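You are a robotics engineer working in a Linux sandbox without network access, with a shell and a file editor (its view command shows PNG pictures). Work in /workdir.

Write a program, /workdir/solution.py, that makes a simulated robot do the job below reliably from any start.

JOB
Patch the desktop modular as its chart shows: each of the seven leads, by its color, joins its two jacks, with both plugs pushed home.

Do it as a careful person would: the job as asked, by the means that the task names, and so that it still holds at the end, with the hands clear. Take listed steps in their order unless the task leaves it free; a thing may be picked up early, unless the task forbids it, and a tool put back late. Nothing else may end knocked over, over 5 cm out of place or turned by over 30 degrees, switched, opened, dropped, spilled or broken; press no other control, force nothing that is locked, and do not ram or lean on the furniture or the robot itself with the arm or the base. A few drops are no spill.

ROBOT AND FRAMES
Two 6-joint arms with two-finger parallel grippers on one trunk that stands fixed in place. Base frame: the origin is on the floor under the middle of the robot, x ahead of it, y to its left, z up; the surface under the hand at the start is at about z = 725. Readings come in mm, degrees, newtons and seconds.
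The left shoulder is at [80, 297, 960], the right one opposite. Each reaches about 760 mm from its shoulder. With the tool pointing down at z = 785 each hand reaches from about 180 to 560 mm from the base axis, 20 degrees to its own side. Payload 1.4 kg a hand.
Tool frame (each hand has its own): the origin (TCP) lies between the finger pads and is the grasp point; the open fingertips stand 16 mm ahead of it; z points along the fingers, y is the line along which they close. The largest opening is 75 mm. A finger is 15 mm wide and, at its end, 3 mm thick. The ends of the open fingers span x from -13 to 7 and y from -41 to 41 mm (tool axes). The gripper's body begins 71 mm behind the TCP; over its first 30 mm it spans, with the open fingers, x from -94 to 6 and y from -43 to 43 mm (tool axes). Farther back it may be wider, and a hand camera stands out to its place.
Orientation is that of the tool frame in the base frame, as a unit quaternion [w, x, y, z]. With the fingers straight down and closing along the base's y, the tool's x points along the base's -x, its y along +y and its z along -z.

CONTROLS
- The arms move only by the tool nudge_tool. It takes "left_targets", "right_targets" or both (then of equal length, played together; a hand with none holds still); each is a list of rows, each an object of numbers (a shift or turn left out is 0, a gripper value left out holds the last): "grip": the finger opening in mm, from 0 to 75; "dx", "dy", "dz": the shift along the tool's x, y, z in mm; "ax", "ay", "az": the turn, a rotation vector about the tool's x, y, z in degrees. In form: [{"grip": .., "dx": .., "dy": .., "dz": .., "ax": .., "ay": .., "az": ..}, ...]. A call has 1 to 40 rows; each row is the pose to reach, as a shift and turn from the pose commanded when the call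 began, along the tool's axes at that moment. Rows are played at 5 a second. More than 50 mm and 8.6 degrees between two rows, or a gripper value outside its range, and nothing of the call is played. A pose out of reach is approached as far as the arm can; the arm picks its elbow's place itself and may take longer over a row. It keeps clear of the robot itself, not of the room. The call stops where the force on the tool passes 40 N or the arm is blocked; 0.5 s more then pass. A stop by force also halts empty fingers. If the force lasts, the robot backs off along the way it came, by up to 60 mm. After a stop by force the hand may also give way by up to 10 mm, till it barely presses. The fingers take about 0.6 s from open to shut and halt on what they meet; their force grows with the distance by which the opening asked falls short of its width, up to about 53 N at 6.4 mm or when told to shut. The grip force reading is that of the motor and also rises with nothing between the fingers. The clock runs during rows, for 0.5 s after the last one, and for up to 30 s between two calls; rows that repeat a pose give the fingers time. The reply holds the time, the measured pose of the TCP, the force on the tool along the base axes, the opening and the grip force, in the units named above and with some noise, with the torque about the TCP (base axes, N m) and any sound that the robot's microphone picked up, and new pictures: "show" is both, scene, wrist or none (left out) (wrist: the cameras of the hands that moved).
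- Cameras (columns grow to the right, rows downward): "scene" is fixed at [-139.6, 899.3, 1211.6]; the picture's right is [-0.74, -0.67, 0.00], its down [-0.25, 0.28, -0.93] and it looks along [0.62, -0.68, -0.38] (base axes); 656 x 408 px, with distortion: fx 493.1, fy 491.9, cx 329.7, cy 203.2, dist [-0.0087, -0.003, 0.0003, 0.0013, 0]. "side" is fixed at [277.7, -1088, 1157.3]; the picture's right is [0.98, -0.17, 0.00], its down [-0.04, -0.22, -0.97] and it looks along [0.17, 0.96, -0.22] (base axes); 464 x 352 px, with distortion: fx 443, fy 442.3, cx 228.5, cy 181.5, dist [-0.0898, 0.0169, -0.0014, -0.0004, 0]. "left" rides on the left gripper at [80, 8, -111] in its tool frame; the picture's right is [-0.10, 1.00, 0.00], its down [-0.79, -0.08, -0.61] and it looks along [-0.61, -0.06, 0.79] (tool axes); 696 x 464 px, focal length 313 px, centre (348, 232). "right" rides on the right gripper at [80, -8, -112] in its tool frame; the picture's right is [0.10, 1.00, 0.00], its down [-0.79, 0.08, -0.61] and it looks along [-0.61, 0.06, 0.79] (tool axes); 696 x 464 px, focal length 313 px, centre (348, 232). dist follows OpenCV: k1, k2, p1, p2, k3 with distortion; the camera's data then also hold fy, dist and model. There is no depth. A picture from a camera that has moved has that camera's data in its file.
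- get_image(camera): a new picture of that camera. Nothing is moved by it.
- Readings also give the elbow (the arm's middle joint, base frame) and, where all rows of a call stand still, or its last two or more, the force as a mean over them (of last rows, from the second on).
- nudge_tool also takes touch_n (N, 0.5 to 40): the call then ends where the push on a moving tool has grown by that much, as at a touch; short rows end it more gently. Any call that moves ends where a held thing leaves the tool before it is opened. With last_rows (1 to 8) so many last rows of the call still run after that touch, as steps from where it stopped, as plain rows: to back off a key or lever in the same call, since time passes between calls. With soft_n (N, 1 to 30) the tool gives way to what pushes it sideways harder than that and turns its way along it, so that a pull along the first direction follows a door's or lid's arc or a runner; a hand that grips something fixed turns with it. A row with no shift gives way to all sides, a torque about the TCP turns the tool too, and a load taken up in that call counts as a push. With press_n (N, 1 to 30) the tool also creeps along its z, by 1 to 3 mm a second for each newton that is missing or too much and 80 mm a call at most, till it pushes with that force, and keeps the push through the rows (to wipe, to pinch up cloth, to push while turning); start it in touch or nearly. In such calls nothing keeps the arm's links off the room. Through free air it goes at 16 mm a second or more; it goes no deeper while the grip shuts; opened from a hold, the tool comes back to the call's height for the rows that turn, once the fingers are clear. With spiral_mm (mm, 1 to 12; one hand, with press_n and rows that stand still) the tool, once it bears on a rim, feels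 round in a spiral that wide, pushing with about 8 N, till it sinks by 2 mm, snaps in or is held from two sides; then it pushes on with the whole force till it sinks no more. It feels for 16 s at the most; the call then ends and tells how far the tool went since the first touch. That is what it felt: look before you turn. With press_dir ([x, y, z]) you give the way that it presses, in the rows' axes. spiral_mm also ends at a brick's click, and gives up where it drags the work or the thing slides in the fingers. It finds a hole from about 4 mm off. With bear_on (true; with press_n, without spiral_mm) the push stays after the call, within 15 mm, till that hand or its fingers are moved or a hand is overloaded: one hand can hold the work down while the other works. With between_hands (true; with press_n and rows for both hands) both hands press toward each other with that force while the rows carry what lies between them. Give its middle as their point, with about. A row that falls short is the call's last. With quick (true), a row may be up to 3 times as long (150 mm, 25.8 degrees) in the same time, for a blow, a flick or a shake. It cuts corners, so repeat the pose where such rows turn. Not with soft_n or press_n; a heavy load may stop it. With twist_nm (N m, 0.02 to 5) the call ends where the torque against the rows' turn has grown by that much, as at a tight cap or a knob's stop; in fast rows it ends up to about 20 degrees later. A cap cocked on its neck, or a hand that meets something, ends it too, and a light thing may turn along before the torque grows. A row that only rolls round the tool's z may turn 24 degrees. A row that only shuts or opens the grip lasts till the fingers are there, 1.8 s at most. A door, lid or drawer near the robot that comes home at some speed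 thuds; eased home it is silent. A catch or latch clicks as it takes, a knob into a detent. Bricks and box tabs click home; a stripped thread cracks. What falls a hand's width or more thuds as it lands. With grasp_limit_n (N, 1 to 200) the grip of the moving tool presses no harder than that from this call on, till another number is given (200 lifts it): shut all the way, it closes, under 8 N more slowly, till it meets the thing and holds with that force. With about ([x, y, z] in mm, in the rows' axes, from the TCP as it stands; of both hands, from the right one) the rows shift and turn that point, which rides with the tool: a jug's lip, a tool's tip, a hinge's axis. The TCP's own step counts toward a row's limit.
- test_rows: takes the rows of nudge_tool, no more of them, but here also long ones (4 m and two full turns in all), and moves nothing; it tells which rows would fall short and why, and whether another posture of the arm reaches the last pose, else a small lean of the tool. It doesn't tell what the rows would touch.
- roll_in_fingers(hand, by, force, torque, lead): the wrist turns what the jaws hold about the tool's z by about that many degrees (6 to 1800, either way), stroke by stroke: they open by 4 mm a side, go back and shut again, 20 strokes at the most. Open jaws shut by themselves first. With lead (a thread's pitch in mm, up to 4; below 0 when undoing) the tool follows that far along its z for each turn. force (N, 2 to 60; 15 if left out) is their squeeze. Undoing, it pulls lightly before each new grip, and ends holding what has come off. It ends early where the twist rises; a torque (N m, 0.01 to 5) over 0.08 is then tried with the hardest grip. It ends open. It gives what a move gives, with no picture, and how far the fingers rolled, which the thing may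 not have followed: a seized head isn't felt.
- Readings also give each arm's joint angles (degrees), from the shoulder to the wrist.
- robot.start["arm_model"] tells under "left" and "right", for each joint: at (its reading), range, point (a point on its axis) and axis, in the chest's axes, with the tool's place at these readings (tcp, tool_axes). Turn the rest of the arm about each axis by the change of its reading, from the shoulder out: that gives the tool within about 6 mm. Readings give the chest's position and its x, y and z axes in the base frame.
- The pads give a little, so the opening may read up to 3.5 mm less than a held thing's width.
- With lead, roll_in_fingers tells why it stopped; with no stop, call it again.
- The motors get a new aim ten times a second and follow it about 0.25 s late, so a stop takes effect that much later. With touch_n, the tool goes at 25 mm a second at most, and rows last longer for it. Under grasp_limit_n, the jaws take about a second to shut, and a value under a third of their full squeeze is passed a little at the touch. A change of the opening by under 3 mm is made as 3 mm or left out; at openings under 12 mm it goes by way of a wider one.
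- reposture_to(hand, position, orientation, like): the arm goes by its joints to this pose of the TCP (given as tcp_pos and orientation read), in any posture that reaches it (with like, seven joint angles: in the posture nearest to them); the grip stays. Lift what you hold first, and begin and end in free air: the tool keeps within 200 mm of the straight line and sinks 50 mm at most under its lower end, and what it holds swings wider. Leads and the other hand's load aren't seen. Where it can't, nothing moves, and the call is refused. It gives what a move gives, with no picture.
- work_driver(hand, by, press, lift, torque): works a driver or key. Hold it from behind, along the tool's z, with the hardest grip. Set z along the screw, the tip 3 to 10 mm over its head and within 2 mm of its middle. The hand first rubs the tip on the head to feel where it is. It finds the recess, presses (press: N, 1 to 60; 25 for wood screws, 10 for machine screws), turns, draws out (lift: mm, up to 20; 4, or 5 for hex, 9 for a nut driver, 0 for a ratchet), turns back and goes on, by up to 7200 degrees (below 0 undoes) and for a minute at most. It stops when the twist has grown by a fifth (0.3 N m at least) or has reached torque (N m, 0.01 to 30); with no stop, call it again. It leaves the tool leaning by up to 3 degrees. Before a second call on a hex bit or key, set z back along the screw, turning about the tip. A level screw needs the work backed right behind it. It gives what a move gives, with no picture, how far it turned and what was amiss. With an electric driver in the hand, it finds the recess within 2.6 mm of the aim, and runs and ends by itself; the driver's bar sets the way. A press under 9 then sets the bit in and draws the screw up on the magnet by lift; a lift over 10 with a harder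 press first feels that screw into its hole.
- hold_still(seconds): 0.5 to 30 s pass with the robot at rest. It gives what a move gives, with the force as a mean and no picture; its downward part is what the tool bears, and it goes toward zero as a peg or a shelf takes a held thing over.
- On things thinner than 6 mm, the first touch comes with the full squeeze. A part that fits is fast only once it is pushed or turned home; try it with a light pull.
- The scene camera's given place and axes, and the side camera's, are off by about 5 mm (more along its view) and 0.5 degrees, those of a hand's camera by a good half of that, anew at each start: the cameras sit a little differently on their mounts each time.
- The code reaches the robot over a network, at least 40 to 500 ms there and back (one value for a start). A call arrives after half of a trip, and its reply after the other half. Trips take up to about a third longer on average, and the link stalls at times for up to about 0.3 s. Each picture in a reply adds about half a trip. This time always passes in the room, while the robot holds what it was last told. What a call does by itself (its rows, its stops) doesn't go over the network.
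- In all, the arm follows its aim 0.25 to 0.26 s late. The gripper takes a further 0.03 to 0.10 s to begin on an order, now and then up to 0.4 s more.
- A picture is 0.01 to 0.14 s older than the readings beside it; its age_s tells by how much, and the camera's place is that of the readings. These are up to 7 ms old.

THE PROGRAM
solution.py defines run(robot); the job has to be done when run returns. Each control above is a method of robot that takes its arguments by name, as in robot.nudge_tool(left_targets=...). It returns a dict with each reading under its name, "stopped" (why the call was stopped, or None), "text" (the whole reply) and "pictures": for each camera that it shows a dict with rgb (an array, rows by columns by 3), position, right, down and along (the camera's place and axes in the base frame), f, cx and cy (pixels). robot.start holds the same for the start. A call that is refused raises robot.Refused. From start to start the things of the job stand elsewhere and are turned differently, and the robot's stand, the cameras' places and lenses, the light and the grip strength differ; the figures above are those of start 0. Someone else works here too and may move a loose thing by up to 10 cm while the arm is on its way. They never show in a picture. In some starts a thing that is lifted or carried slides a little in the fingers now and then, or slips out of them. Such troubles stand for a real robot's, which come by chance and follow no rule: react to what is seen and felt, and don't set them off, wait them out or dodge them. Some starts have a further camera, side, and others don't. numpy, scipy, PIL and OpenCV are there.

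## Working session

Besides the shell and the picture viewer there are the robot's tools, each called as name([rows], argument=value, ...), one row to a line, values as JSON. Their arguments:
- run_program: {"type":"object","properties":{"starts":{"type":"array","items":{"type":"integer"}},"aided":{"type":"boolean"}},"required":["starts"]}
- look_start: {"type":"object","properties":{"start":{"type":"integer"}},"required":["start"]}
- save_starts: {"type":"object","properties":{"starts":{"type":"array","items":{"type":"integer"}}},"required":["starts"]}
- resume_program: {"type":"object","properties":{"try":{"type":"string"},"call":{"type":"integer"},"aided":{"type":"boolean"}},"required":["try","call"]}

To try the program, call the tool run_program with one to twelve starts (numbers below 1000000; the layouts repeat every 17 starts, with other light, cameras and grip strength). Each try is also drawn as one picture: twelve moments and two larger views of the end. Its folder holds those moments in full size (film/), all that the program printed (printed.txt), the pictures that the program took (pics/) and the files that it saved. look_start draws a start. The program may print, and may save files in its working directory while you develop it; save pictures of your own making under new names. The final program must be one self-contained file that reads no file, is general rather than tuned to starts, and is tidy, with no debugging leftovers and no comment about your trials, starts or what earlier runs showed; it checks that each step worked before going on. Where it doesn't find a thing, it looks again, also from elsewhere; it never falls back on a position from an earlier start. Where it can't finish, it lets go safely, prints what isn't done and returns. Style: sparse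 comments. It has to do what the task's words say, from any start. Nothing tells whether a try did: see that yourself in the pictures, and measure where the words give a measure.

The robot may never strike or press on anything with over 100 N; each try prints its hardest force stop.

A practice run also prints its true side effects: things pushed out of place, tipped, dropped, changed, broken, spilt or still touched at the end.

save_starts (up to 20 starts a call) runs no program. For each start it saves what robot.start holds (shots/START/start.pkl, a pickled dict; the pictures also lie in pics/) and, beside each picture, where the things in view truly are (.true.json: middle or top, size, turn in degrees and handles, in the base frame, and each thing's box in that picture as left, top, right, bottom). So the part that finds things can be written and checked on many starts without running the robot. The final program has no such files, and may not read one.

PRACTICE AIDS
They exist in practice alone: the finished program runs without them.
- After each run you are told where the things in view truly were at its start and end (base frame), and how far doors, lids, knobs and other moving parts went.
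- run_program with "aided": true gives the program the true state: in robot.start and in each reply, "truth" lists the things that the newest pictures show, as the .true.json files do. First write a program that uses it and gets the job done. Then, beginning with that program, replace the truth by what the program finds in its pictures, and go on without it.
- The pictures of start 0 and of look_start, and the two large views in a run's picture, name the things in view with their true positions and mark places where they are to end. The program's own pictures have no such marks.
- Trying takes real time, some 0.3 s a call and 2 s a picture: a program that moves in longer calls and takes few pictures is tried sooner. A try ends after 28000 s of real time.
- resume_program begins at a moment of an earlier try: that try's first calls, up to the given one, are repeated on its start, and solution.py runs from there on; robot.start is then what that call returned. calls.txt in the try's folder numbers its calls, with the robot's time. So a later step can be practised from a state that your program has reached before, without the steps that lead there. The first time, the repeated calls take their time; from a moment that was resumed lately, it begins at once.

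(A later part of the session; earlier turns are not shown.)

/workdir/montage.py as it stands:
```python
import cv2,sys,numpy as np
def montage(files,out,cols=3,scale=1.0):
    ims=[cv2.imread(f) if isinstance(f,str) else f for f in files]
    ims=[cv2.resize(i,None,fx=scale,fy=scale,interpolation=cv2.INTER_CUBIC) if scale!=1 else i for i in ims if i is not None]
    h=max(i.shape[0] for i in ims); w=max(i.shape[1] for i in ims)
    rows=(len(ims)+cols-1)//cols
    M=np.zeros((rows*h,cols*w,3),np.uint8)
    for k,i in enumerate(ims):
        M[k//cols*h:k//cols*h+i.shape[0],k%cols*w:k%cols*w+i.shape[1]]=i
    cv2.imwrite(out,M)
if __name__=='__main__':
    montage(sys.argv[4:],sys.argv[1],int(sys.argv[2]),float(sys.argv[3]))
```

```bash
cd /workdir; cat src/00_base.py src/05_kin.py src/12_colour.py
```

```text
"""Patch a desktop modular synthesizer as its chart shows.

The hand cameras guide everything: the jack panel is the reference that corrects the arms'
readings, the chart gives the connections, and each plug is found by its colour and outline.
Units are mm, radians and N unless a name says otherwise.
"""
import cv2
import numpy as np
from scipy import ndimage
from scipy.optimize import least_squares
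from scipy.spatial.transform import Rotation

X, Y, Z = np.eye(3)
DEG = np.pi / 180
TABLE_Z = 725.0
MAT_Z = 737.0


def unit(v):
    return v / np.linalg.norm(v, axis=-1, keepdims=True)


def turn(rotvec):
    return cv2.Rodrigues(np.asarray(rotvec, float))[0]


def rotvec(matrix):
    return Rotation.from_matrix(matrix).as_rotvec()


def wrap(angle):
    return (angle + np.pi) % (2 * np.pi) - np.pi


def heading(yaw):
    return np.array([np.cos(yaw), np.sin(yaw), 0.0])


class Pose:
    """A rigid transform."""

    def __init__(self, R=np.eye(3), t=(0, 0, 0)):
        self.R, self.t = np.array(R, float), np.array(t, float)

    def __matmul__(self, other):
        return Pose(self.R @ other.R, self(other.t))

    def __call__(self, points):
        return np.asarray(points, float) @ self.R.T + self.t

    def inv(self):
        return Pose(self.R.T, -self.R.T @ self.t)

    def shifted(self, offset):
        return Pose(self.R, self.t + offset)

    def error_to(self, other):
        return np.r_[other.t - self.t, rotvec(other.R @ self.R.T)]

    def moved(self, twist):
        return Pose(turn(twist[3:]) @ self.R, self.t + twist[:3])


class View:
    """A hand camera's picture with the best known pose of that camera."""

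    def __init__(self, picture, gains=1.0):
        self.rgb = np.ascontiguousarray(picture["rgb"] * gains, np.float32)
        self.smooth = cv2.GaussianBlur(self.rgb, (0, 0), 0.7)
        self.gray = self.rgb.mean(axis=2)
        self.f = float(picture["f"])
        self.centre = np.array([picture["cx"], picture["cy"]], float) - 0.5
        axes = np.array([picture[k] for k in ("right", "down", "along")], float).T
        self.read = Pose(Rotation.from_matrix(axes).as_matrix(), picture["position"])
        self.pose = self.read

    def project(self, points, pose=None):
        pose = pose or self.pose
        local = (np.asarray(points) - pose.t) @ pose.R
        return self.f * local[..., :2] / np.maximum(local[..., 2:], 1.0) + self.centre

    def rays(self, pixels, pose=None):
        flat = (np.asarray(pixels, float) - self.centre) / self.f
        return unit(np.concatenate([flat, np.ones_like(flat[..., :1])], -1)) @ (pose or self.pose).R.T

    def on_level(self, pixels, z):
        rays = self.rays(pixels)
        return self.pose.t + rays * (z - self.pose.t[2]) / np.minimum(rays[..., 2:], -1e-3)

    def sees(self, pixels, margin=2):
        size = np.array(self.gray.shape[::-1])
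        return np.all((pixels >= margin) & (pixels <= size - 1 - margin), axis=-1)


def sample(image, pixels, border=cv2.BORDER_REPLICATE):
    grid = np.clip(np.asarray(pixels, np.float32), -1e4, 1e4)
    if grid.ndim == 2:
        return cv2.remap(image, grid[None], None, cv2.INTER_LINEAR, borderMode=border)[0]
    return cv2.remap(image, grid, None, cv2.INTER_LINEAR, borderMode=border)


def fit_camera(view, guess, points, pixels, prior=(30.0, 5 * DEG), scale=0.5):
    """The camera pose near guess that puts the points on their pixels, and each point's miss."""
    weights = np.repeat([0.3 / prior[0], 0.3 / prior[1]], 3)
    pose = guess
    for step in range(12):
        local = (points - pose.t) @ pose.R
        miss = pixels - view.project(points, pose)
        trust = 1 / np.sqrt(1 + (miss ** 2).sum(1) / (scale + 30 * 0.4 ** step) ** 2)
        lens = np.zeros((len(points), 2, 3))
        lens[:, 0, 0] = lens[:, 1, 1] = view.f / local[:, 2]
        lens[:, :, 2] = -view.f * local[:, :2] / local[:, 2:] ** 2
        shift = -lens @ pose.R.T
        spin = np.cross((points - pose.t)[:, None], shift)
        rows = (np.concatenate([shift, spin], 2) * trust[:, None, None]).reshape(-1, 6)
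        wanted = np.r_[(miss * trust[:, None]).ravel(), weights * pose.error_to(guess)]
        pose = pose.moved(np.linalg.lstsq(np.vstack([rows, np.diag(weights)]), wanted, rcond=None)[0])
    return pose, np.linalg.norm(pixels - view.project(points, pose), axis=1)


class Chain:
    """Kinematics of one arm."""

    JOINTS = [0, 1, 3, 4, 5, 6]

    def __init__(self, model, chest):
        self.zero = np.array(model["at"])[self.JOINTS] * DEG
        self.limits = np.array(model["range"])[self.JOINTS] * DEG
        self.points = chest(np.array(model["point"])[self.JOINTS])
        self.axes = unit(np.array(model["axis"])[self.JOINTS]) @ chest.R.T
        self.tool = chest @ Pose(Rotation.from_matrix(np.array(model["tool_axes"]).T).as_matrix(), model["tcp"])

    def forward(self, q):
        """The tool's pose and its Jacobian."""
        link, points, axes = Pose(), [], []
        for point, axis, angle in zip(self.points, self.axes, q - self.zero):
            points.append(link(point))
            axes.append(link.R @ axis)
            R = turn(axis * angle)
            link = link @ Pose(R, point - R @ point)
        tool = link @ self.tool
        return tool, np.hstack([np.cross(axes, tool.t - points), axes]).T

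    def inverse(self, goal, q):
        """Joint angles nearest to the goal, and the miss that remains."""
        weight = np.repeat([1.0, 200.0], 3)
        for _ in range(40):
            tool, jacobian = self.forward(q)
            miss, jacobian = tool.error_to(goal) * weight, jacobian * weight[:, None]
            if np.linalg.norm(miss) < 0.005:
                break
            step = np.linalg.solve(jacobian.T @ jacobian + 25 * np.eye(6), jacobian.T @ miss)
            q = np.clip(q + step * min(1, 0.3 / np.abs(step).max()), *self.limits.T)
        return q, np.linalg.norm(miss)


PANEL_TINT = np.array([1.13, 1.0, 0.81])
# Hue (degrees) and its tolerance, least saturation.
COLOURS = {"red": (1, 11, 0.55), "orange": (25, 10, 0.66), "yellow": (48, 10, 0.66), "green": (128, 32, 0.33),
           "blue": (220, 20, 0.42), "purple": (285, 35, 0.33), "white": None}


def ramp(value, zero, one):
    return np.clip((value - zero) / (one - zero), 0, 1)


def likeness(rgb, colour):
    """How well each of these white-balanced pixels passes for a lead of that colour, 0 to 1."""
    hue, saturation, value = np.moveaxis(cv2.cvtColor(rgb.reshape(1, -1, 3), cv2.COLOR_RGB2HSV).reshape(rgb.shape), -1, 0)
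    if COLOURS[colour] is None:
        return ramp(saturation, 0.30, 0.20) * ramp(value, 100, 135)
    middle, tolerance, least = COLOURS[colour]
    off = np.abs((hue - middle + 180) % 360 - 180)
    return ramp(off, tolerance + 3, tolerance - 3) * ramp(saturation, least - 0.07, least + 0.07) * ramp(value, 25, 50)


def white_balance(view, camera):
    """Gains that give the panel, seen from that camera pose, its usual tint."""
    points = np.array([[0, y, z] for y in np.arange(-200, 201, 8) for z in (-40, -8, 0, 8)])
    pixels = view.project(points, camera)
    colours = sample(view.rgb, pixels[view.sees(pixels)])
    tint = np.median(colours[colours.sum(1) >= np.median(colours.sum(1))], axis=0)
    return PANEL_TINT * tint[1] / tint
```

```bash
cd /workdir; cat src/20_arm.py src/30_job.py
```

```text
def tool_axes(yaw, tilt, roll=0.0):
    """Fingers down, leaning by tilt toward the heading yaw."""
    return turn(Z * yaw) @ turn(X * roll) @ turn(-Y * tilt) @ np.diag([-1.0, 1, -1])


class Arm:
    """One arm. Its poses are true ones: the readings corrected by the offsets found from the panel."""

    PLAY = np.array([0.35, 1.4, 1.1, 1.0, 0.8, 0.7]) * DEG

    def __init__(self, robot, side):
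        start = robot.start
        self.robot, self.side = robot, side
        self.chain = Chain(start["arm_model"][side], Pose(np.array(start["chest axes"]).T, start["chest position"]))
        self.offset, self.gains = np.zeros(6), np.ones(3)
        self.note(start)
        self.mount = self.rated_mount = self.reading.inv() @ View(start["pictures"][side]).read
        self.aim = None

    def note(self, reply):
        w, x, y, z = reply[self.side + "_orientation"]
        self.reading = Pose(Rotation.from_quat([x, y, z, w]).as_matrix(), reply[self.side + "_tcp_pos"])
        self.q = self.chain.inverse(self.reading, np.array(reply[self.side + "_joint angles"])[Chain.JOINTS] * DEG)[0]
        self.force = np.array(reply[self.side + "_contact_force"])
        self.width = reply[self.side + "_gripper_width"]
        self.stopped = reply.get("stopped")
        self.reply = reply

    @property
    def pose(self):
        return self.chain.forward(self.q + self.offset)[0]

    def joints_for(self, goal, near=None):
        q, miss = self.chain.inverse(goal, (self.q if near is None else near) + self.offset)
        return q - self.offset, miss

    def look(self):
        reply = self.robot.get_image(camera=self.side)
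        view = View(reply["pictures"][self.side], self.gains)
        view.arm = self
        view.q = self.q = self.chain.inverse(view.read @ self.rated_mount.inv(), self.q)[0]
        view.pose = self.pose @ self.mount
        return view

    def anchor(self):
        """Make the commanded pose known again, without going anywhere."""
        goal, self.aim = self.chain.forward(self.q)[0], self.q
        x, y, z, w = Rotation.from_matrix(goal.R).as_quat()
        self.note(self.robot.reposture_to(hand=self.side, position=goal.t.tolist(), orientation=[w, x, y, z]))

    def play(self, aims, grip=None, **options):
        """Command these joint angles row by row."""
        if self.aim is None:
            self.anchor()
        rows, last = [], self.aim
        for aim in aims:
            step = self.chain.forward(last)[0].error_to(self.chain.forward(aim)[0])
            count = int(max(np.linalg.norm(step[:3]) / 45, np.linalg.norm(step[3:]) / (8 * DEG))) + 1
            rows += list(np.linspace(last, aim, count + 1)[1:])
            last = aim
        for first in range(0, len(rows), 40):
            origin, targets = self.chain.forward(self.aim)[0].inv(), []
            for self.aim in rows[first:first + 40]:
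                step = origin @ self.chain.forward(self.aim)[0]
                targets.append(dict(zip(("dx", "dy", "dz", "ax", "ay", "az"), np.r_[step.t, rotvec(step.R) / DEG].tolist())))
            if grip is not None:
                targets[0]["grip"] = float(grip)
            self.note(self.robot.nudge_tool(**{self.side + "_targets": targets}, **options))
            if self.stopped:
                self.aim = self.q if "now the measured one" in self.stopped else None
                return False
        return True

    def route(self, goals, step):
        """Joint angles along straight lines through the goals."""
        path, pose = [self.q], self.pose
        for goal in goals:
            twist = pose.error_to(goal)
            count = int(max(np.linalg.norm(twist[:3]) / step, np.linalg.norm(twist[3:]) / (5 * DEG))) + 1
            for part in np.arange(1, count + 1) / count:
                path.append(self.joints_for(pose.moved(twist * part), path[-1])[0])
            pose = goal

    def lead(self, path):
        """Aims that run ahead of a joint path by what friction holds back."""
        return path[1:] + self.PLAY * np.clip(np.diff(path, axis=0) / (0.1 * DEG), -1, 1)

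    def move(self, *goals, step=25.0, rest=1, grip=None):
        aims = self.lead(self.route(goals, step))
        return self.play(list(aims) + [aims[-1]] * rest, grip)

        if self.aim is None:
            self.anchor()
        return self.play([self.aim], opening)

    def creep(self, goal):
        """One small step to the goal, with each joint led by the lag that it has shown."""
        wanted = self.joints_for(goal)[0]
        error, lag = wanted - self.q, self.aim - self.q
        way = np.sign(error)
        engaged = way * lag > 0.5 * self.PLAY
        ahead = way * np.where(engaged, np.minimum(way * lag, 1.7 * self.PLAY), 0.8 * self.PLAY)
        moves = np.abs(error) > np.where(engaged, 0.03, 0.15) * DEG
        return self.play([np.where(moves, wanted + ahead, self.q + np.clip(lag, -0.7 * self.PLAY, 0.7 * self.PLAY))] * 2)

    def settle(self, goal, point=np.zeros(3), tolerance=1.0, tries=6):
        """Creep until the point, given in the tool's frame, is where the goal puts it."""
        for attempt in range(tries + 1):
            turned = np.linalg.norm(self.pose.error_to(goal)[3:])
            if np.linalg.norm(self.pose(point) - goal(point)) < tolerance and turned < 1.5 * DEG:
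                return True
            if attempt == tries or not self.creep(goal):
                return False


class Survey:
    """The panel's place and the arms' joint offsets, fitted to all views of the panel."""

    def __init__(self, arms):
        self.arms, self.sights = arms, []
        self.x = np.r_[520.0, 170.0, PANEL_Z, 0.0, np.zeros(12 * len(arms))]
        self.spread = np.r_[1e3, 1e3, 2.0, 1.0, np.tile(np.r_[
            np.array([1.2, 1.2, 1.2, 2.5, 2.5, 2.5]) * DEG, [2.5] * 3, [0.3 * DEG] * 3], len(arms))]
        self.prior = self.x.copy()

    @staticmethod
    def frame(x):
        return Pose(turn(Z * x[3]), x[:3])

    @property
    def panel(self):
        return self.frame(self.x)

    def own(self, x, arm):
        first = 4 + 12 * self.arms.index(arm)
        return x[first:first + 6], arm.rated_mount.moved(x[first + 6:first + 12])

    def misses(self, x):
        rows = []
        for arm, q, camera in self.sights:
            offset, mount = self.own(x, arm)
            tool, jacobian = arm.chain.forward(q + offset)
            rows.append(np.linalg.solve(jacobian, tool.error_to(self.frame(x) @ camera @ mount.inv())) / (0.25 * DEG))
        return np.concatenate(rows + [(x - self.prior) / self.spread])

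    def add(self, view, camera, refit=True):
        self.sights.append((view.arm, view.q, camera))
        if refit:
            self.x = least_squares(self.misses, self.x, x_scale=self.spread.clip(None, 10), max_nfev=12, ftol=1e-4).x
            for arm in self.arms:
                arm.offset, arm.mount = self.own(self.x, arm)
class Trouble(Exception):
    """A step that did not work."""


class Job:
    def __init__(self, robot):
        self.left, self.right = self.arms = [Arm(robot, "left"), Arm(robot, "right")]
        self.survey = Survey(self.arms)
        self.print = None

    def park(self, arm):
        side = 1 if arm is self.left else -1
        above = arm.pose.shifted(Z * max(0, 930 - arm.pose.t[2]))
        arm.move(above, Pose(tool_axes(0, 15 * DEG), [290, side * 440, 960]), step=40)

    def facing(self, back, across, height, yaw=0.0, tilt=40.0, roll=0.0):
        """A tool pose before the panel."""
        panel = self.survey.panel
        return panel @ Pose(tool_axes(yaw * DEG, tilt * DEG, roll * DEG), [-back, across, height - panel.t[2]])

    def find_panel(self):
        arm = self.left
        for across in (170, 60, 280, 120, 230):
            arm.move(Pose(tool_axes(0, 40 * DEG), [330, across, 930]), step=35, rest=4, grip=0)
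            view = arm.look()
            camera, seen = find_jack_grid(view)
            if seen.sum() >= 15:
                break
        else:
            raise Trouble("the synthesizer's panel was not found")
        self.survey.add(view, camera)
        for back, height in ((175, 895), (195, 905), (160, 880), (215, 920)):
            arm.move(self.facing(back, 0, height), rest=4)
            view = arm.look()
            camera, seen = find_jack_grid(view)
            if seen.all():
                break
        else:
            raise Trouble("not all jacks could be seen")
        self.print = PanelPrint(view, camera)
        arm.gains = white_balance(view, camera)
        self.survey.add(view, camera)

    def sight_panel(self, view, search=25.0):
        """The camera's pose in the panel's frame, or None."""
        found = self.print.locate(view, self.survey.panel.inv() @ view.pose, search)
        return found and found[0]

    def calibrate(self, arm, stations):
        views = []
        for station in stations:
            goal = self.facing(*station)
            if arm.joints_for(goal)[1] > 1:
                continue
            arm.move(goal, step=35, rest=4, grip=75)
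            view = arm.look()
            views.append(view)
            known = sum(sight[0] is arm for sight in self.survey.sights)
            guess = self.survey.panel.inv() @ view.pose if known else find_jack_grid(view)[0]
            if guess is None:
                continue
            found = [self.print.locate(view, guess.shifted(Y * PITCH * shift)) for shift in (0, 1, -1)]
            log('cal', view.n, station, [f and int(f[1]) for f in found])  #D
            if any(found):
                camera = max(filter(None, found), key=lambda match: match[1])[0]
                self.survey.add(view, camera)
                if not known:
                    arm.gains = white_balance(view, camera)
        return views

    def prepare(self):
        self.park(self.right)
        self.find_panel()
        self.calibrate(self.left, [(170, 170, 900, -25, 35), (100, 190, 860, 0, 25, 15), (90, 60, 850, 10, 45),
                                   (90, -120, 850, 0, 30, -15), (170, -150, 900, 20, 35)])
        self.park(self.left)
        self.calibrate(self.right, [(200, -200, 910, 20, 40), (190, -330, 900, 40, 35), (130, -230, 860, 0, 30, 15),
                                    (110, -170, 860, 20, 45), (160, -120, 890, 0, 25, -15), (220, -60, 920, 10, 40)])
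        self.park(self.right)
```

```bash
cd /workdir; cat src/10_panel.py src/15_plug.py
```

```text
# Panel frame: x into the case, y to the left, z up. Jacks 0-8 are the upper row from the left, 9-17 the lower.
PITCH = 48.0
JACKS = np.array([[0, (4 - column) * PITCH + 9 * row, 21 * row] for row in (1, -1) for column in range(9)])
PANEL_Z = 780.0
FACE_HALF = np.array([216.0, 56.0])


def dark_spots(view):
    """Centres and diameters of compact dark spots on a lighter ground."""
    gray = cv2.GaussianBlur(view.gray, (0, 0), 0.7)
    ratio = gray / (cv2.morphologyEx(gray, cv2.MORPH_CLOSE, np.ones((31, 31), np.uint8)) + 1)
    labels, _ = ndimage.label(ndimage.binary_fill_holes(ratio < 0.6))
    spots = []
    for index, box in enumerate(ndimage.find_objects(labels), 1):
        box = tuple(slice(max(s.start - 2, 0), s.stop + 2) for s in box)
        blob = labels[box] == index
        if not 25 <= blob.sum() <= 1200:
            continue
        axes = np.linalg.eigvalsh(np.cov(np.nonzero(blob), bias=True))
        if axes[0] < 0.2 * axes[1] or blob.sum() < 0.95 * 4 * np.pi * np.sqrt(axes.prod()):
            continue
        weight = np.clip((0.85 - ratio[box]) / 0.5, 0, 1) * ndimage.binary_dilation(blob)
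        weight[ndimage.binary_erosion(blob)] = 1
        row, column = ndimage.center_of_mass(weight)
        spots.append((column + box[1].start, row + box[0].start, 2 * np.sqrt(blob.sum() / np.pi)))
    return np.array(spots).reshape(-1, 3)


def find_jack_grid(view):
    """Camera pose in the panel's frame from the pattern of empty jacks, and the jacks that were seen."""
    spots = dark_spots(view)
    rays = view.rays(spots[:, :2])
    ahead = rays[:, 0] > 0.3
    spots, flat = spots[ahead], rays[ahead] / rays[ahead, :1]
    best = (None, np.zeros(len(JACKS), bool))
    for a in range(len(spots)):
        for b in range(len(spots)):
            step = flat[a] - flat[b]
            spacing = np.linalg.norm(spots[a, :2] - spots[b, :2]) / spots[[a, b], 2].mean()
            if abs(step[2]) >= 0.35 * step[1] or not 2.4 < spacing < 5:
                continue
            for first in (11, 12, 13, 14):
                guess = Pose(view.pose.R, JACKS[first] - flat[a] * PITCH / step[1])
                pose, points, pixels = guess, JACKS[first:first + 2], spots[[a, b], :2]
                for reach in (60, 110, 170, 500, 500):
                    pose, _ = fit_camera(view, guess, points, pixels, (100.0, 6 * DEG))
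                    gaps = np.linalg.norm(view.project(JACKS, pose)[:, None] - spots[:, :2], axis=2)
                    near = np.linalg.norm(JACKS - JACKS[first] + Y * PITCH / 2, axis=1) < reach
                    seen = near & (gaps.min(1) < (5 if reach < 500 else 2.5))
                    points, pixels = JACKS[seen], spots[gaps.argmin(1)[seen], :2]
                    if seen.sum() < 3:
                        break
                else:
                    if seen.sum() > best[1].sum():
                        best = (fit_camera(view, guess, points, pixels, (100.0, 6 * DEG), 0.3)[0], seen)
                    if seen.sum() >= 17:
                        return best
                if seen.sum() < 3:
                    break
    return best


class PanelPrint:
    """The panel's jacks and lettering as first seen, for finding the panel again behind plugs and cords."""

    SCALE = 1.5
    HALF = np.array([17, 11])

    def __init__(self, view, pose):
        self.patches = []
        face = self.flatten(view, pose, 0)
        centres = [jack[1:] + [0, rise] for jack in JACKS for rise in (0, 16)]
        centres += [np.array([y, 48.0]) for y in np.arange(-4, 4.5, 0.5) * PITCH]
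        for centre in centres:
            at = np.round((centre + FACE_HALF + 8) * self.SCALE).astype(int)
            patch = self.window(face, at, 0)
            if patch.std() > 0.05 and np.percentile(patch, 70) > 0.85:
                self.patches.append((at, patch.copy()))

    def flatten(self, view, pose, margin):
        half = FACE_HALF + 8 + margin / self.SCALE
        ys, zs = (np.arange(2 * h * self.SCALE + 1) / self.SCALE - h for h in half)
        grid = np.stack(np.broadcast_arrays(0.0, ys[None], zs[:, None]), -1)
        face = cv2.GaussianBlur(sample(view.gray, view.project(grid, pose), cv2.BORDER_CONSTANT), (0, 0), 0.9)
        return (face + 8) / (cv2.morphologyEx(face, cv2.MORPH_CLOSE, np.ones((29, 29), np.uint8)) + 8)

    def window(self, face, at, margin):
        low, high = at - self.HALF, at + self.HALF + 1 + 2 * margin
        return face[low[1]:high[1], low[0]:high[0]]

    def scores(self, view, pose, margin):
        face = self.flatten(view, pose, margin)
        face += np.random.default_rng(0).normal(0, 0.01, face.shape).astype(np.float32)
        return [cv2.matchTemplate(self.window(face, at, margin), patch, cv2.TM_CCOEFF_NORMED)
                for at, patch in self.patches]

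    def matches(self, view, pose, scores, least):
        points, found = [], []
        for (at, _), score in zip(self.patches, scores):
            row, column = np.unravel_index(score.argmax(), score.shape)
            if score[row, column] < least or not 0 < min(row, column) <= max(row, column) < len(score) - 1:
                continue
            fine = [(a - c) / (2 * (a - 2 * b + c) - 1e-6)
                    for a, b, c in (score[row, column - 1:column + 2], score[row - 1:row + 2, column])]
            points.append(np.r_[0, at / self.SCALE - FACE_HALF - 8])
            found.append(points[-1] + np.r_[0, (np.array([column, row]) + fine - len(score) // 2) / self.SCALE])
        return np.array(points).reshape(-1, 3), view.project(np.array(found).reshape(-1, 3), pose)

    def locate(self, view, guess, search=25.0):
        """Camera pose in the panel's frame and the number of letterings that confirm it, or None."""
        margin, slack = int(search * self.SCALE), 10
        scores = self.scores(view, guess, margin)
        spread = np.ones((slack + 1, slack + 1), np.uint8)
        votes = sum(cv2.dilate(np.maximum(s - 0.65, 0) ** 2, spread) for s in scores)
        row, column = np.unravel_index(cv2.GaussianBlur(votes, (0, 0), 3).argmax(), votes.shape)
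        guess = guess.shifted(-np.array([0, column - margin, row - margin]) / self.SCALE)
        pose = guess
        for margin, least, tolerance in ((slack + 4, 0.72, 1.5), (5, 0.78, 0.6), (3, 0.8, 0.3)):
            points, pixels = self.matches(view, pose, self.scores(view, pose, margin), least)
            if len(points) < 5:
                return None
            pose, miss = fit_camera(view, guess, points, pixels, (20.0, 2 * DEG), tolerance)
        good = miss < 0.8
        lettering = good & (np.linalg.norm(points[:, None] - JACKS, axis=2).min(1) > 5)
        return (pose, lettering.sum()) if good.sum() >= 6 and lettering.sum() > 0.3 * good.sum() else None
# A plug's parts along its axis from the collar's face: from, to, radius at either end.
PIN = (0.0, 29.7, 2.9, 2.9)
COLLAR = (-3.0, 0.0, 7.2, 7.2)
BARREL = (-28.0, -3.0, 7.0, 7.0)
CONE = (-40.0, -28.0, 2.8, 4.1)


class Plug:
    """A plug's axis: the middle of its collar's face and the way its pin points."""

    def __init__(self, point, way):
        self.point, self.way = np.array(point, float), unit(np.array(way, float))

    def at(self, distance):
        return self.point + np.multiply.outer(distance, self.way)

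    def carried(self, pose):
        return Plug(pose(self.point), pose.R @ self.way)

    @property
    def yaw(self):
        return np.arctan2(self.way[1], self.way[0])

    def covers(self, eye, rays, *parts):
        """Which rays from the eye meet one of these parts."""
        start, pace = (eye - self.point) @ self.way, rays @ self.way + 1e-9
        off, drift = eye - self.at(start), rays - np.outer(pace, self.way)
        nearest = -(drift @ off) / (drift ** 2).sum(1)
        hit = np.zeros(len(rays), bool)
        for low, high, *radii in parts:
            along = np.clip(start + nearest * pace, low, high)
            gap = np.linalg.norm(off + drift * ((along - start) / pace)[:, None], axis=1)
            hit |= gap < np.interp(along, [low, high], radii)
        return hit

    def outline(self, eye):
        """Points of the contours seen from the eye, their tangents, points inside them, and their groups."""
        toward = eye - self.at((eye - self.point) @ self.way)
        front, side = unit(toward), unit(np.cross(self.way, toward))
        rows = []
        for group, (low, high, *radii), count in (("barrel", BARREL, 12), ("cone", CONE, 5), ("pin", PIN, 8)):
            along = np.linspace(low + 1.5, high - 1.5, count)
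            radius = np.interp(along, [low, high], radii)
            slope = (radii[1] - radii[0]) / (high - low)
            angle = np.arccos(np.clip((radius + slope * ((eye - self.at(along)) @ self.way)) / np.linalg.norm(toward), -1, 1))
            rows += [(group, s, r, sign * a, slope, s) for sign in (1, -1) for s, r, a in zip(along, radius, angle)]
        rows += [("front", BARREL[1], BARREL[3], a, None, BARREL[1] - 3) for a in np.linspace(-1.1, 1.1, 9)]
        rows += [("rear", BARREL[0], BARREL[2], a, None, BARREL[0] + 3) for a in np.linspace(0, 2 * np.pi, 24, False)]
        rows += [("tip", PIN[1], PIN[3] - 0.5, a, None, PIN[1] - 3) for a in np.linspace(0, 2 * np.pi, 12, False)]
        groups, along, radius, angle, slope, inner = map(np.array, zip(*rows))
        out = np.outer(np.cos(angle), front) + np.outer(np.sin(angle), side)
        slope = slope.astype(float)[:, None]
        tangents = np.where(np.isnan(slope), np.cross(self.way, out), self.way + slope * out)
        inside = self.at(inner) + out * (radius * (groups == "front"))[:, None]
        return self.at(along) + out * radius[:, None], tangents, inside, groups


def plug_edges(view, plug, colour, reach):
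    """Where the plug's contours are found in the picture: pixels, normals, groups and how clear each is."""
    eye = view.pose.t
    points, tangents, inside, groups = plug.outline(eye)
    pixels = view.project(points)
    normals = unit(view.project(points + 0.1 * tangents) - pixels + 1e-9)[:, ::-1] * [1, -1]
    normals *= np.sign(((pixels - view.project(inside)) * normals).sum(1))[:, None]
    metal = (groups == "pin") | (groups == "tip")
    outside = view.rays(pixels + 2 * normals)
    hidden = plug.covers(eye, outside, BARREL, CONE) | metal & plug.covers(eye, outside, COLLAR, PIN)
    shown = view.sees(pixels, 3) & (~hidden | (groups == "front"))

    steps = np.arange(-reach - 2.5, reach + 2.6, 0.5)
    profile = sample(view.smooth, pixels[:, None] + steps[:, None] * normals[:, None])
    change = np.linalg.norm(profile[:, 7:-3] - profile[:, 3:-7], axis=2)
    like = likeness(profile, colour)
    gate = np.where(metal[:, None], 1.0, np.clip(like[:, :-10] - 0.8 * like[:, 10:], 0, 1))
    steps = steps[5:-5]
    peak = np.pad((change[:, 1:-1] >= change[:, :-2]) & (change[:, 1:-1] > change[:, 2:]), ((0, 0), (1, 1)))
    score = peak * np.sqrt(change) * gate * np.exp(-0.5 * (steps / reach) ** 2)
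    best = score.argmax(1).clip(1, len(steps) - 2)
    a, b, c = (change[np.arange(len(best)), best + k] for k in (-1, 0, 1))
    shift = steps[best] + 0.5 * np.clip((a - c) / (2 * (a - 2 * b + c) - 1e-6), -1, 1)
    clear = ramp(score.max(1), 2, 5) * np.where(metal, 0.6, 1.0) * shown
    return pixels + shift[:, None] * normals, normals, np.where(shown, groups, ""), clear


def fit_plug(views, guess, colour, prior, reaches=(7, 4, 2.5, 2)):
    """The plug that best explains the views, and the share of each contour that was found.

    prior(plug) gives residuals in standard deviations."""
    across = np.linalg.svd(guess.way[None])[2][1:]
    middle = np.mean(BARREL[:2])

    def make(x):
        way = unit(guess.way + x[3:] @ across / 30)
        return Plug(guess.at(middle) + x[:3] - middle * way, way)

    def misses(x):
        plug = make(x)
        return np.concatenate([((view.project(plug.outline(view.pose.t)[0]) - pixels) * normals).sum(1)
                               for view, (pixels, normals, _, _) in zip(views, edges)])

    x = np.zeros(5)
    for reach in reaches:
        edges = [plug_edges(view, make(x), colour, reach) for view in views]
        clear = np.concatenate([edge[3] for edge in edges])
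        miss, pull = misses(x), prior(make(x))
        slopes = np.array([misses(x + step) - miss for step in np.eye(5) * 0.01]).T / 0.01
        pulls = np.array([prior(make(x + step)) - pull for step in np.eye(5) * 0.01]).T / 0.01
        change = np.zeros(5)
        for scale in (1.0, 0.5, 0.3, 0.25):
            trust = clear / np.sqrt(1 + ((miss + slopes @ change) / (scale * reach)) ** 2) / 0.8
            change = np.linalg.lstsq(np.vstack([slopes * trust[:, None], pulls]), -np.r_[miss * trust, pull], rcond=None)[0]
        x = x + change
    groups = np.concatenate([edge[2] for edge in edges])
    found = (clear > 0.3) & (np.abs(misses(x)) < 1.2)
    return make(x), {name: found[groups == name].sum() / max((groups == name).sum(), 3)
                     for name in ("barrel", "cone", "pin", "front", "rear", "tip")}


def lying(guess, level_spread=8.0, pitch_spread=4 * DEG):
    """Prior for a plug that lies on the table or a mat."""
    def prior(plug):
        shift = plug.point - guess.point
        return np.r_[shift[:2] / 25, shift[2] / level_spread, plug.way[2] / pitch_spread, wrap(plug.yaw - guess.yaw) / (25 * DEG)]
    return prior


def spot_plugs(view, colour, level):
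    """Rough places of the plugs of that colour that lie at about that level."""
    like = likeness(view.smooth, colour)
    mask = cv2.morphologyEx((like > 0.5).astype(np.uint8), cv2.MORPH_CLOSE, np.ones((3, 3), np.uint8))
    depth = cv2.GaussianBlur(cv2.distanceTransform(mask, cv2.DIST_L2, 5), (0, 0), 1.0)
    pixels = np.argwhere((depth > 2.5) & (depth >= cv2.dilate(depth, np.ones((9, 9)))))[:, ::-1]
    middles = view.on_level(pixels, level)
    distance = (middles - view.pose.t) @ view.pose.R[:, 2]
    radius = depth[pixels[:, 1], pixels[:, 0]] * distance / view.f
    # along, across, up from the barrel's middle, and whether the colour is expected there
    probes = np.array([(s, y, z, 1.0) for s in (-10, -3, 3, 10) for y, z in ((-4.5, 3), (0, 6), (4.5, 3))]
                      + [(s, 0, 1, 1.5) for s in (-16, -20, -24, -29)]
                      + [(s, 0, 3, -2.0) for s in (18, 24, 30, 36)]
                      + [(s, y, 0, -0.6) for s in (-24, -10, 0, 10, 22) for y in (-12, 12)])
    yaws = np.arange(0, 360, 7.5) * DEG
    frames = np.array([turn(Z * yaw) for yaw in yaws])
    spots = []
    for middle in middles[(radius > 3.8) & (radius < 12) & (distance < 480)]:
        centres = middle + frames[:, None, :, 0] * np.arange(-12, 13, 3.0)[:, None]
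        places = centres[:, :, None] + (frames @ probes[:, :3].T).transpose(0, 2, 1)[:, None]
        score = sample(like, view.project(places).reshape(-1, len(probes), 2), cv2.BORDER_CONSTANT) @ probes[:, 3]
        best = np.unravel_index(score.argmax(), centres.shape[:2])
        if score.max() > 9:
            way = heading(yaws[best[0]])
            spots.append((score.max(), Plug(centres[best] - np.mean(BARREL[:2]) * way, way)))
    kept = []
    for _, plug in sorted(spots, key=lambda spot: -spot[0]):
        if all(np.linalg.norm(plug.at(-15) - other.at(-15)) > 13 for other in kept):
            kept.append(plug)
    return kept
```

```bash
cd /workdir; cat e6.py; echo -----; cat e7.py; echo ----; cat dbg.py lib.py mk.sh
```

```text
TILT=40*DEG
K=np.array([100,100,100,18,18,18])*1000.
REC=[]
def good(q): return q['barrel']>.6 and q['front']>.4 and q['cone']+q['rear']>.7
def best_plugs(v,c,level):
    out=[]
    for g in spot_plugs(v,c,level):
        p,q=fit_plug([v],g,c,lying(g))
        if good(q): out.append(p)
    return out
def grasp(p,up=0,back=26,tilt=TILT):
    return Pose(tool_axes(p.yaw,tilt),p.at(-back)+Z*(7.5+up))
def held_prior(g):
    def prior(p):
        return np.r_[(p.at(-19)-g.at(-19))/1.5,(p.way-g.way)/(2*DEG)]
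    return prior
def pick(J,A,c,p):
    level=J.survey.panel.t[2]-36
    v0=p.view
    A.move(grasp(p,110),grasp(p,50),rest=3,grip=34)
    v=A.look()
    p,q=fit_plug([v0,v],p,c,lying(p,5,1*DEG)); log('both',v.n,p.point,p.yaw/DEG,level,Q(q))
    p,q=fit_plug([v],p,c,lying(p,1.5,1*DEG)); log('hover',v.n,p.point,p.yaw/DEG,level,Q(q))
    if not good(q) or A.joints_for(grasp(p))[1]>1: raise Trouble('no')
    G=grasp(p)
    A.move(grasp(p,12),step=15,rest=1); A.move(grasp(p,1),step=5,rest=1); e=A.pose.error_to(G); log('down',e[:3],e[3:]/DEG,A.force)
    A.settle(grasp(p,.5),tolerance=1.5,tries=4); e=A.pose.error_to(G); log('settled',e[:3],e[3:]/DEG,A.force)
    A.set_grip(0); A.play([A.aim]*2); e=A.pose.error_to(G); log('closed',A.width,e[:3],e[3:]/DEG,A.force)
    h=p.carried(A.pose.inv()); log('predicted',h.at(-19),h.at(30),h.way)
    h=Plug(h.point*[1,0,1]+Y*h.at(-19)[1],h.way*[1,0,1])
    h=inhand(A,c,h)[0]
    A.move(A.pose.shifted(Z*70),step=12,rest=2)
    inhand(A,c,h)
    return h
def inhand(A,c,h):
    v=A.look(); g=h.carried(A.pose); p,q=fit_plug([v],g,c,held_prior(g)); h=p.carried(A.pose.inv()); log('in hand',v.n,A.width,h.at(-19),h.at(30),h.way,Q(q))
    return h,v
def aimed(panel,jack,h,depth,roll=0):
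    "tool pose that has the plug's tip that deep in the jack"
    side=unit(Y-h.way*h.way[1]); R=panel.R@turn(X*roll)@np.array([h.way,side,np.cross(h.way,side)])
    return Pose(R,panel(JACKS[jack]+X*depth)-R@h.at(PIN[1]))
def gap(J,A,c,jack):
    v=A.look(); cam=J.sight_panel(v,12); v.pose=cam or J.survey.panel.inv()@v.pose; out=[]
    for d in (0,-6,-12,-18):
        p,q=fit_plug([v],Plug(JACKS[jack]+X*d,X),c,lambda p:np.r_[(p.point[0]-d)/10,(p.at(10)-JACKS[jack])[1:]/.7,p.way[1:]/.03])
        out.append((q['barrel']+q['front']+q['rear']+q['cone'],p.point-JACKS[jack],p.way,Q(q)))
    log('GAP',v.n,bool(cam),*max(out,key=lambda o:o[0])[1:])
def insert(J,A,c,h,jack,mode):
    P=J.survey.panel
    A.move(A.pose.shifted(Z*max(0,840-A.pose.t[2])),aimed(P,jack,h,-40).shifted(Z*40),aimed(P,jack,h,-20),step=20,rest=2)
    _,v=inhand(A,c,h); cam=J.sight_panel(v,12)
    if cam: P=v.pose@cam.inv(); log('local',P(JACKS[jack])-J.survey.panel(JACKS[jack]))
    G=aimed(P,jack,h,-5); A.move(G,step=4)
    A.settle(G,h.at(PIN[1]))
    F=0; last=None
    tip=lambda: P.inv()(A.pose(h.at(PIN[1])))-JACKS[jack]
    def rep(tag):
        r=A.reply; e=A.pose.error_to(aimed(P,jack,h,0))
        log(tag,'tip',tip(),'rot',e[3:]/DEG,'read',A.force,np.array(r[A.side+'_moment']),'lag',(A.aim-A.q)/DEG if A.aim is not None else None)
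    rep('start')
    for k in range(40):
        s=tip()[0]
        if last is not None:
            F=F+3 if s-last<1.2 else max(0,F-1) if s-last>4 else F
        if F>{'hard':37,'press':13,'wiggle':22}[mode]: break
        last=s
        G=aimed(P,jack,h,s+3-F*.15); q=A.joints_for(G)[0]; T,Jm=A.chain.forward(q+A.offset)
        along=A.joints_for(G.shifted(P.R[:,0]*3),q)[0]-q
        w=np.r_[P.R[:,0],np.cross(G(h.at(-19))-G.t,P.R[:,0])]*F
        aim=q+A.PLAY*np.clip(along/(.1*DEG),-1,1)+Jm.T@w/K
        ok=A.play([aim]*2)
        REC.append((A.aim,A.q,A.force,A.reply[A.side+'_moment'],F)); rep(f'push {F}')
        if not ok: break
    if mode=='wiggle':
        for amp in (3,5):
          for ax in (1,2,0):
            for sg in (1,-1):
                w=np.r_[0,0,0,P.R[:,ax]*sg*amp*100.]
                A.play([aim+Jm.T@w/K]*2); rep(f'wig {ax} {sg*amp}')
    if mode=='press':
        C=A.chain.forward(A.aim+A.offset)[0]
        r=A.robot.nudge_tool(left_targets=[{}]*20,press_n=28,press_dir=(C.R.T@P.R[:,0]).tolist()); A.note(r); A.aim=None; rep('press')
        A.anchor()
    else: A.play(np.linspace(A.aim,A.q,4)[1:])
    rep('relaxed')
    inhand(A,c,h)
    A.set_grip(26)
    G=A.pose
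    A.move(G.shifted(Z*25-P.R[:,0]*12),G.shifted(Z*70-P.R[:,0]*30),step=12,rest=2); gap(J,A,c,jack)
def run(robot):
    J=Job(robot); J.prepare(); A=J.left
    try:
        level=J.survey.panel.t[2]-36
        log(J.survey.x[:4])
        for c,across,jack,mode in (('orange',150,3,'hard'),('green',220,2,'wiggle'),('blue',290,1,'press'),('red',360,0,'hard')):
            A.move(A.pose.shifted(Z*max(0,880-A.pose.t[2])),J.facing(140,across,870,0,5),rest=3,grip=34)
            v=A.look(); ps=[p for p in best_plugs(v,c,level) if p.point[2]<760 and (J.survey.panel.inv()(p.point))[0]<-30]; log(c,v.n,[(p.point,round(float(p.yaw/DEG),1)) for p in ps])
            p=min(ps,key=lambda p:p.point[1]); p.view=v
            h=pick(J,A,c,p)
            insert(J,A,c,h,jack,mode)
        J.park(A)
    except Exception: log(traceback.format_exc())
    pickle.dump(REC,open('rec.pkl','wb'))
-----
def run(robot):
    J=Job(robot); J.prepare(); S=J.survey
    pickle.dump(dict(x=S.x,mounts=[(a.rated_mount.R,a.rated_mount.t,a.mount.R,a.mount.t) for a in J.arms]),open('cal.pkl','wb'))
    log('x',S.x[:3],S.x[3]/DEG,'L',S.x[4:10]/DEG,S.x[10:13],'R',S.x[16:22]/DEG,S.x[22:25],'rms',np.std(S.misses(S.x)[:6*len(S.sights)])*.25)
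    table=S.panel.t[2]-55
    for A,y in ((J.left,20),(J.right,-90)):
        A.move(J.facing(140,y,860,0,35),J.facing(140,y,table+35,0,35),rest=2,grip=30)
        for h in (30,26,23,21,19,17,15,13,11):
            G=J.facing(140+(30-h)*.2,y,table+h,0,35); A.creep(G); e=A.pose.error_to(G)
            log('touch',A.side,h,round(A.pose.t[2]-table,1),round(A.pose([5,0,16])[2]-table,1),e[:3],A.force)
            if A.pose.t[2]-G.t[2]>3: break
        A.move(J.facing(140,y,860,0,35))
        if A is J.left and START in (0,1,2,3):
          for tilt,z in ((30,767),(35,767),(25,809)):
            A.move(J.facing(70,15,z+30,0,tilt),J.facing(55,15,z,0,tilt),rest=2,grip=14)
            for b in range(51,14,-3):
                G=J.facing(b,15,z,0,tilt); A.creep(G); p=S.panel.inv()(A.pose.t)
                log('edge',tilt,z,b,p,A.force)
                if p[0]+b<-5: break
          A.move(J.facing(70,15,860,0,35))
        J.park(A)
----
import pickle,time,traceback
np.set_printoptions(precision=2,suppress=True,linewidth=220)
_LOG=open('log.txt','a')
def log(*a):
    print(*a,file=_LOG,flush=True)
VIEWS=[]
_look=Arm.look
def look(self):
    v=_look(self); v.n=len(VIEWS)
    VIEWS.append(dict(rgb=np.round(v.rgb/self.gains).astype(np.uint8),gains=self.gains,side=self.side,q=v.q,read=(v.read.R,v.read.t),pose=(v.pose.R,v.pose.t),tool=(self.pose.R,self.pose.t),width=self.width,f=v.f))
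    pickle.dump(VIEWS[-1],open('view%03d.pkl'%v.n,'wb')); VIEWS[-1]=None
    return v
Arm.look=look
import os
START=int(os.getcwd().split('start')[-1].split('_')[0]) if 'start' in os.getcwd() else -1
_note=Arm.note
def note(self,reply):
    _note(self,reply)
    extra=[l for l in reply.get('text','').split('\n') if l and not l.startswith(('left','right','chest','clock','stops so','truth'))]
    if extra and reply.get('clock',0)>0: log('   !!',reply.get('clock'),self.side,self.reading.t,self.force,extra)
Arm.note=note
def Q(q): return ' '.join(f'{k[0]}{x:.1f}' for k,x in q.items())
import glob,pickle,time,sys,json
for f in sorted(glob.glob('/workdir/src/*.py')): exec(compile(open(f).read(),f,'exec'))
np.set_printoptions(precision=2,suppress=True,linewidth=200)
from montage import montage
def mkview(d):
    v=View(dict(rgb=d['rgb'],f=d['f'],cx=348,cy=232,right=X,down=Y,along=Z,position=[0,0,0]),d.get('gains',1.0)); v.pose=Pose(*d['pose']); v.d=d
    return v
def loadview(run,n): return mkview(pickle.load(open(f'/workdir/runs/{run}/view{n:03d}.pkl','rb')))
def bgr(v): return np.clip(v.rgb[...,::-1],0,255).astype(np.uint8).copy()
def draw(im,v,p,col=(0,255,255),k=1,off=(0,0)):
    pts=v.project(p.outline(v.pose.t)[0])
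    for q in pts: cv2.circle(im,tuple(np.round(((q-off+.5)*k-.5)*16).astype(int)),8,col,-1,cv2.LINE_AA,4)
def log(*a): print(*a)
#!/bin/bash
# usage: mk.sh [experiment.py]
cd /workdir
python3 - "$@" <<'P'
import sys,glob
parts=[open(f).read().strip('\n') for f in sorted(glob.glob('src/*.py'))]
if len(sys.argv)>1: parts+=[open('dbg.py').read(),open(sys.argv[1]).read()]
s='\n\n\n'.join(parts)+'\n'
if len(sys.argv)==1: s=''.join(l for l in s.splitlines(True) if not l.rstrip().endswith('#D'))
compile(s,'solution.py','exec')
open('solution.py','w').write(s)
P
```

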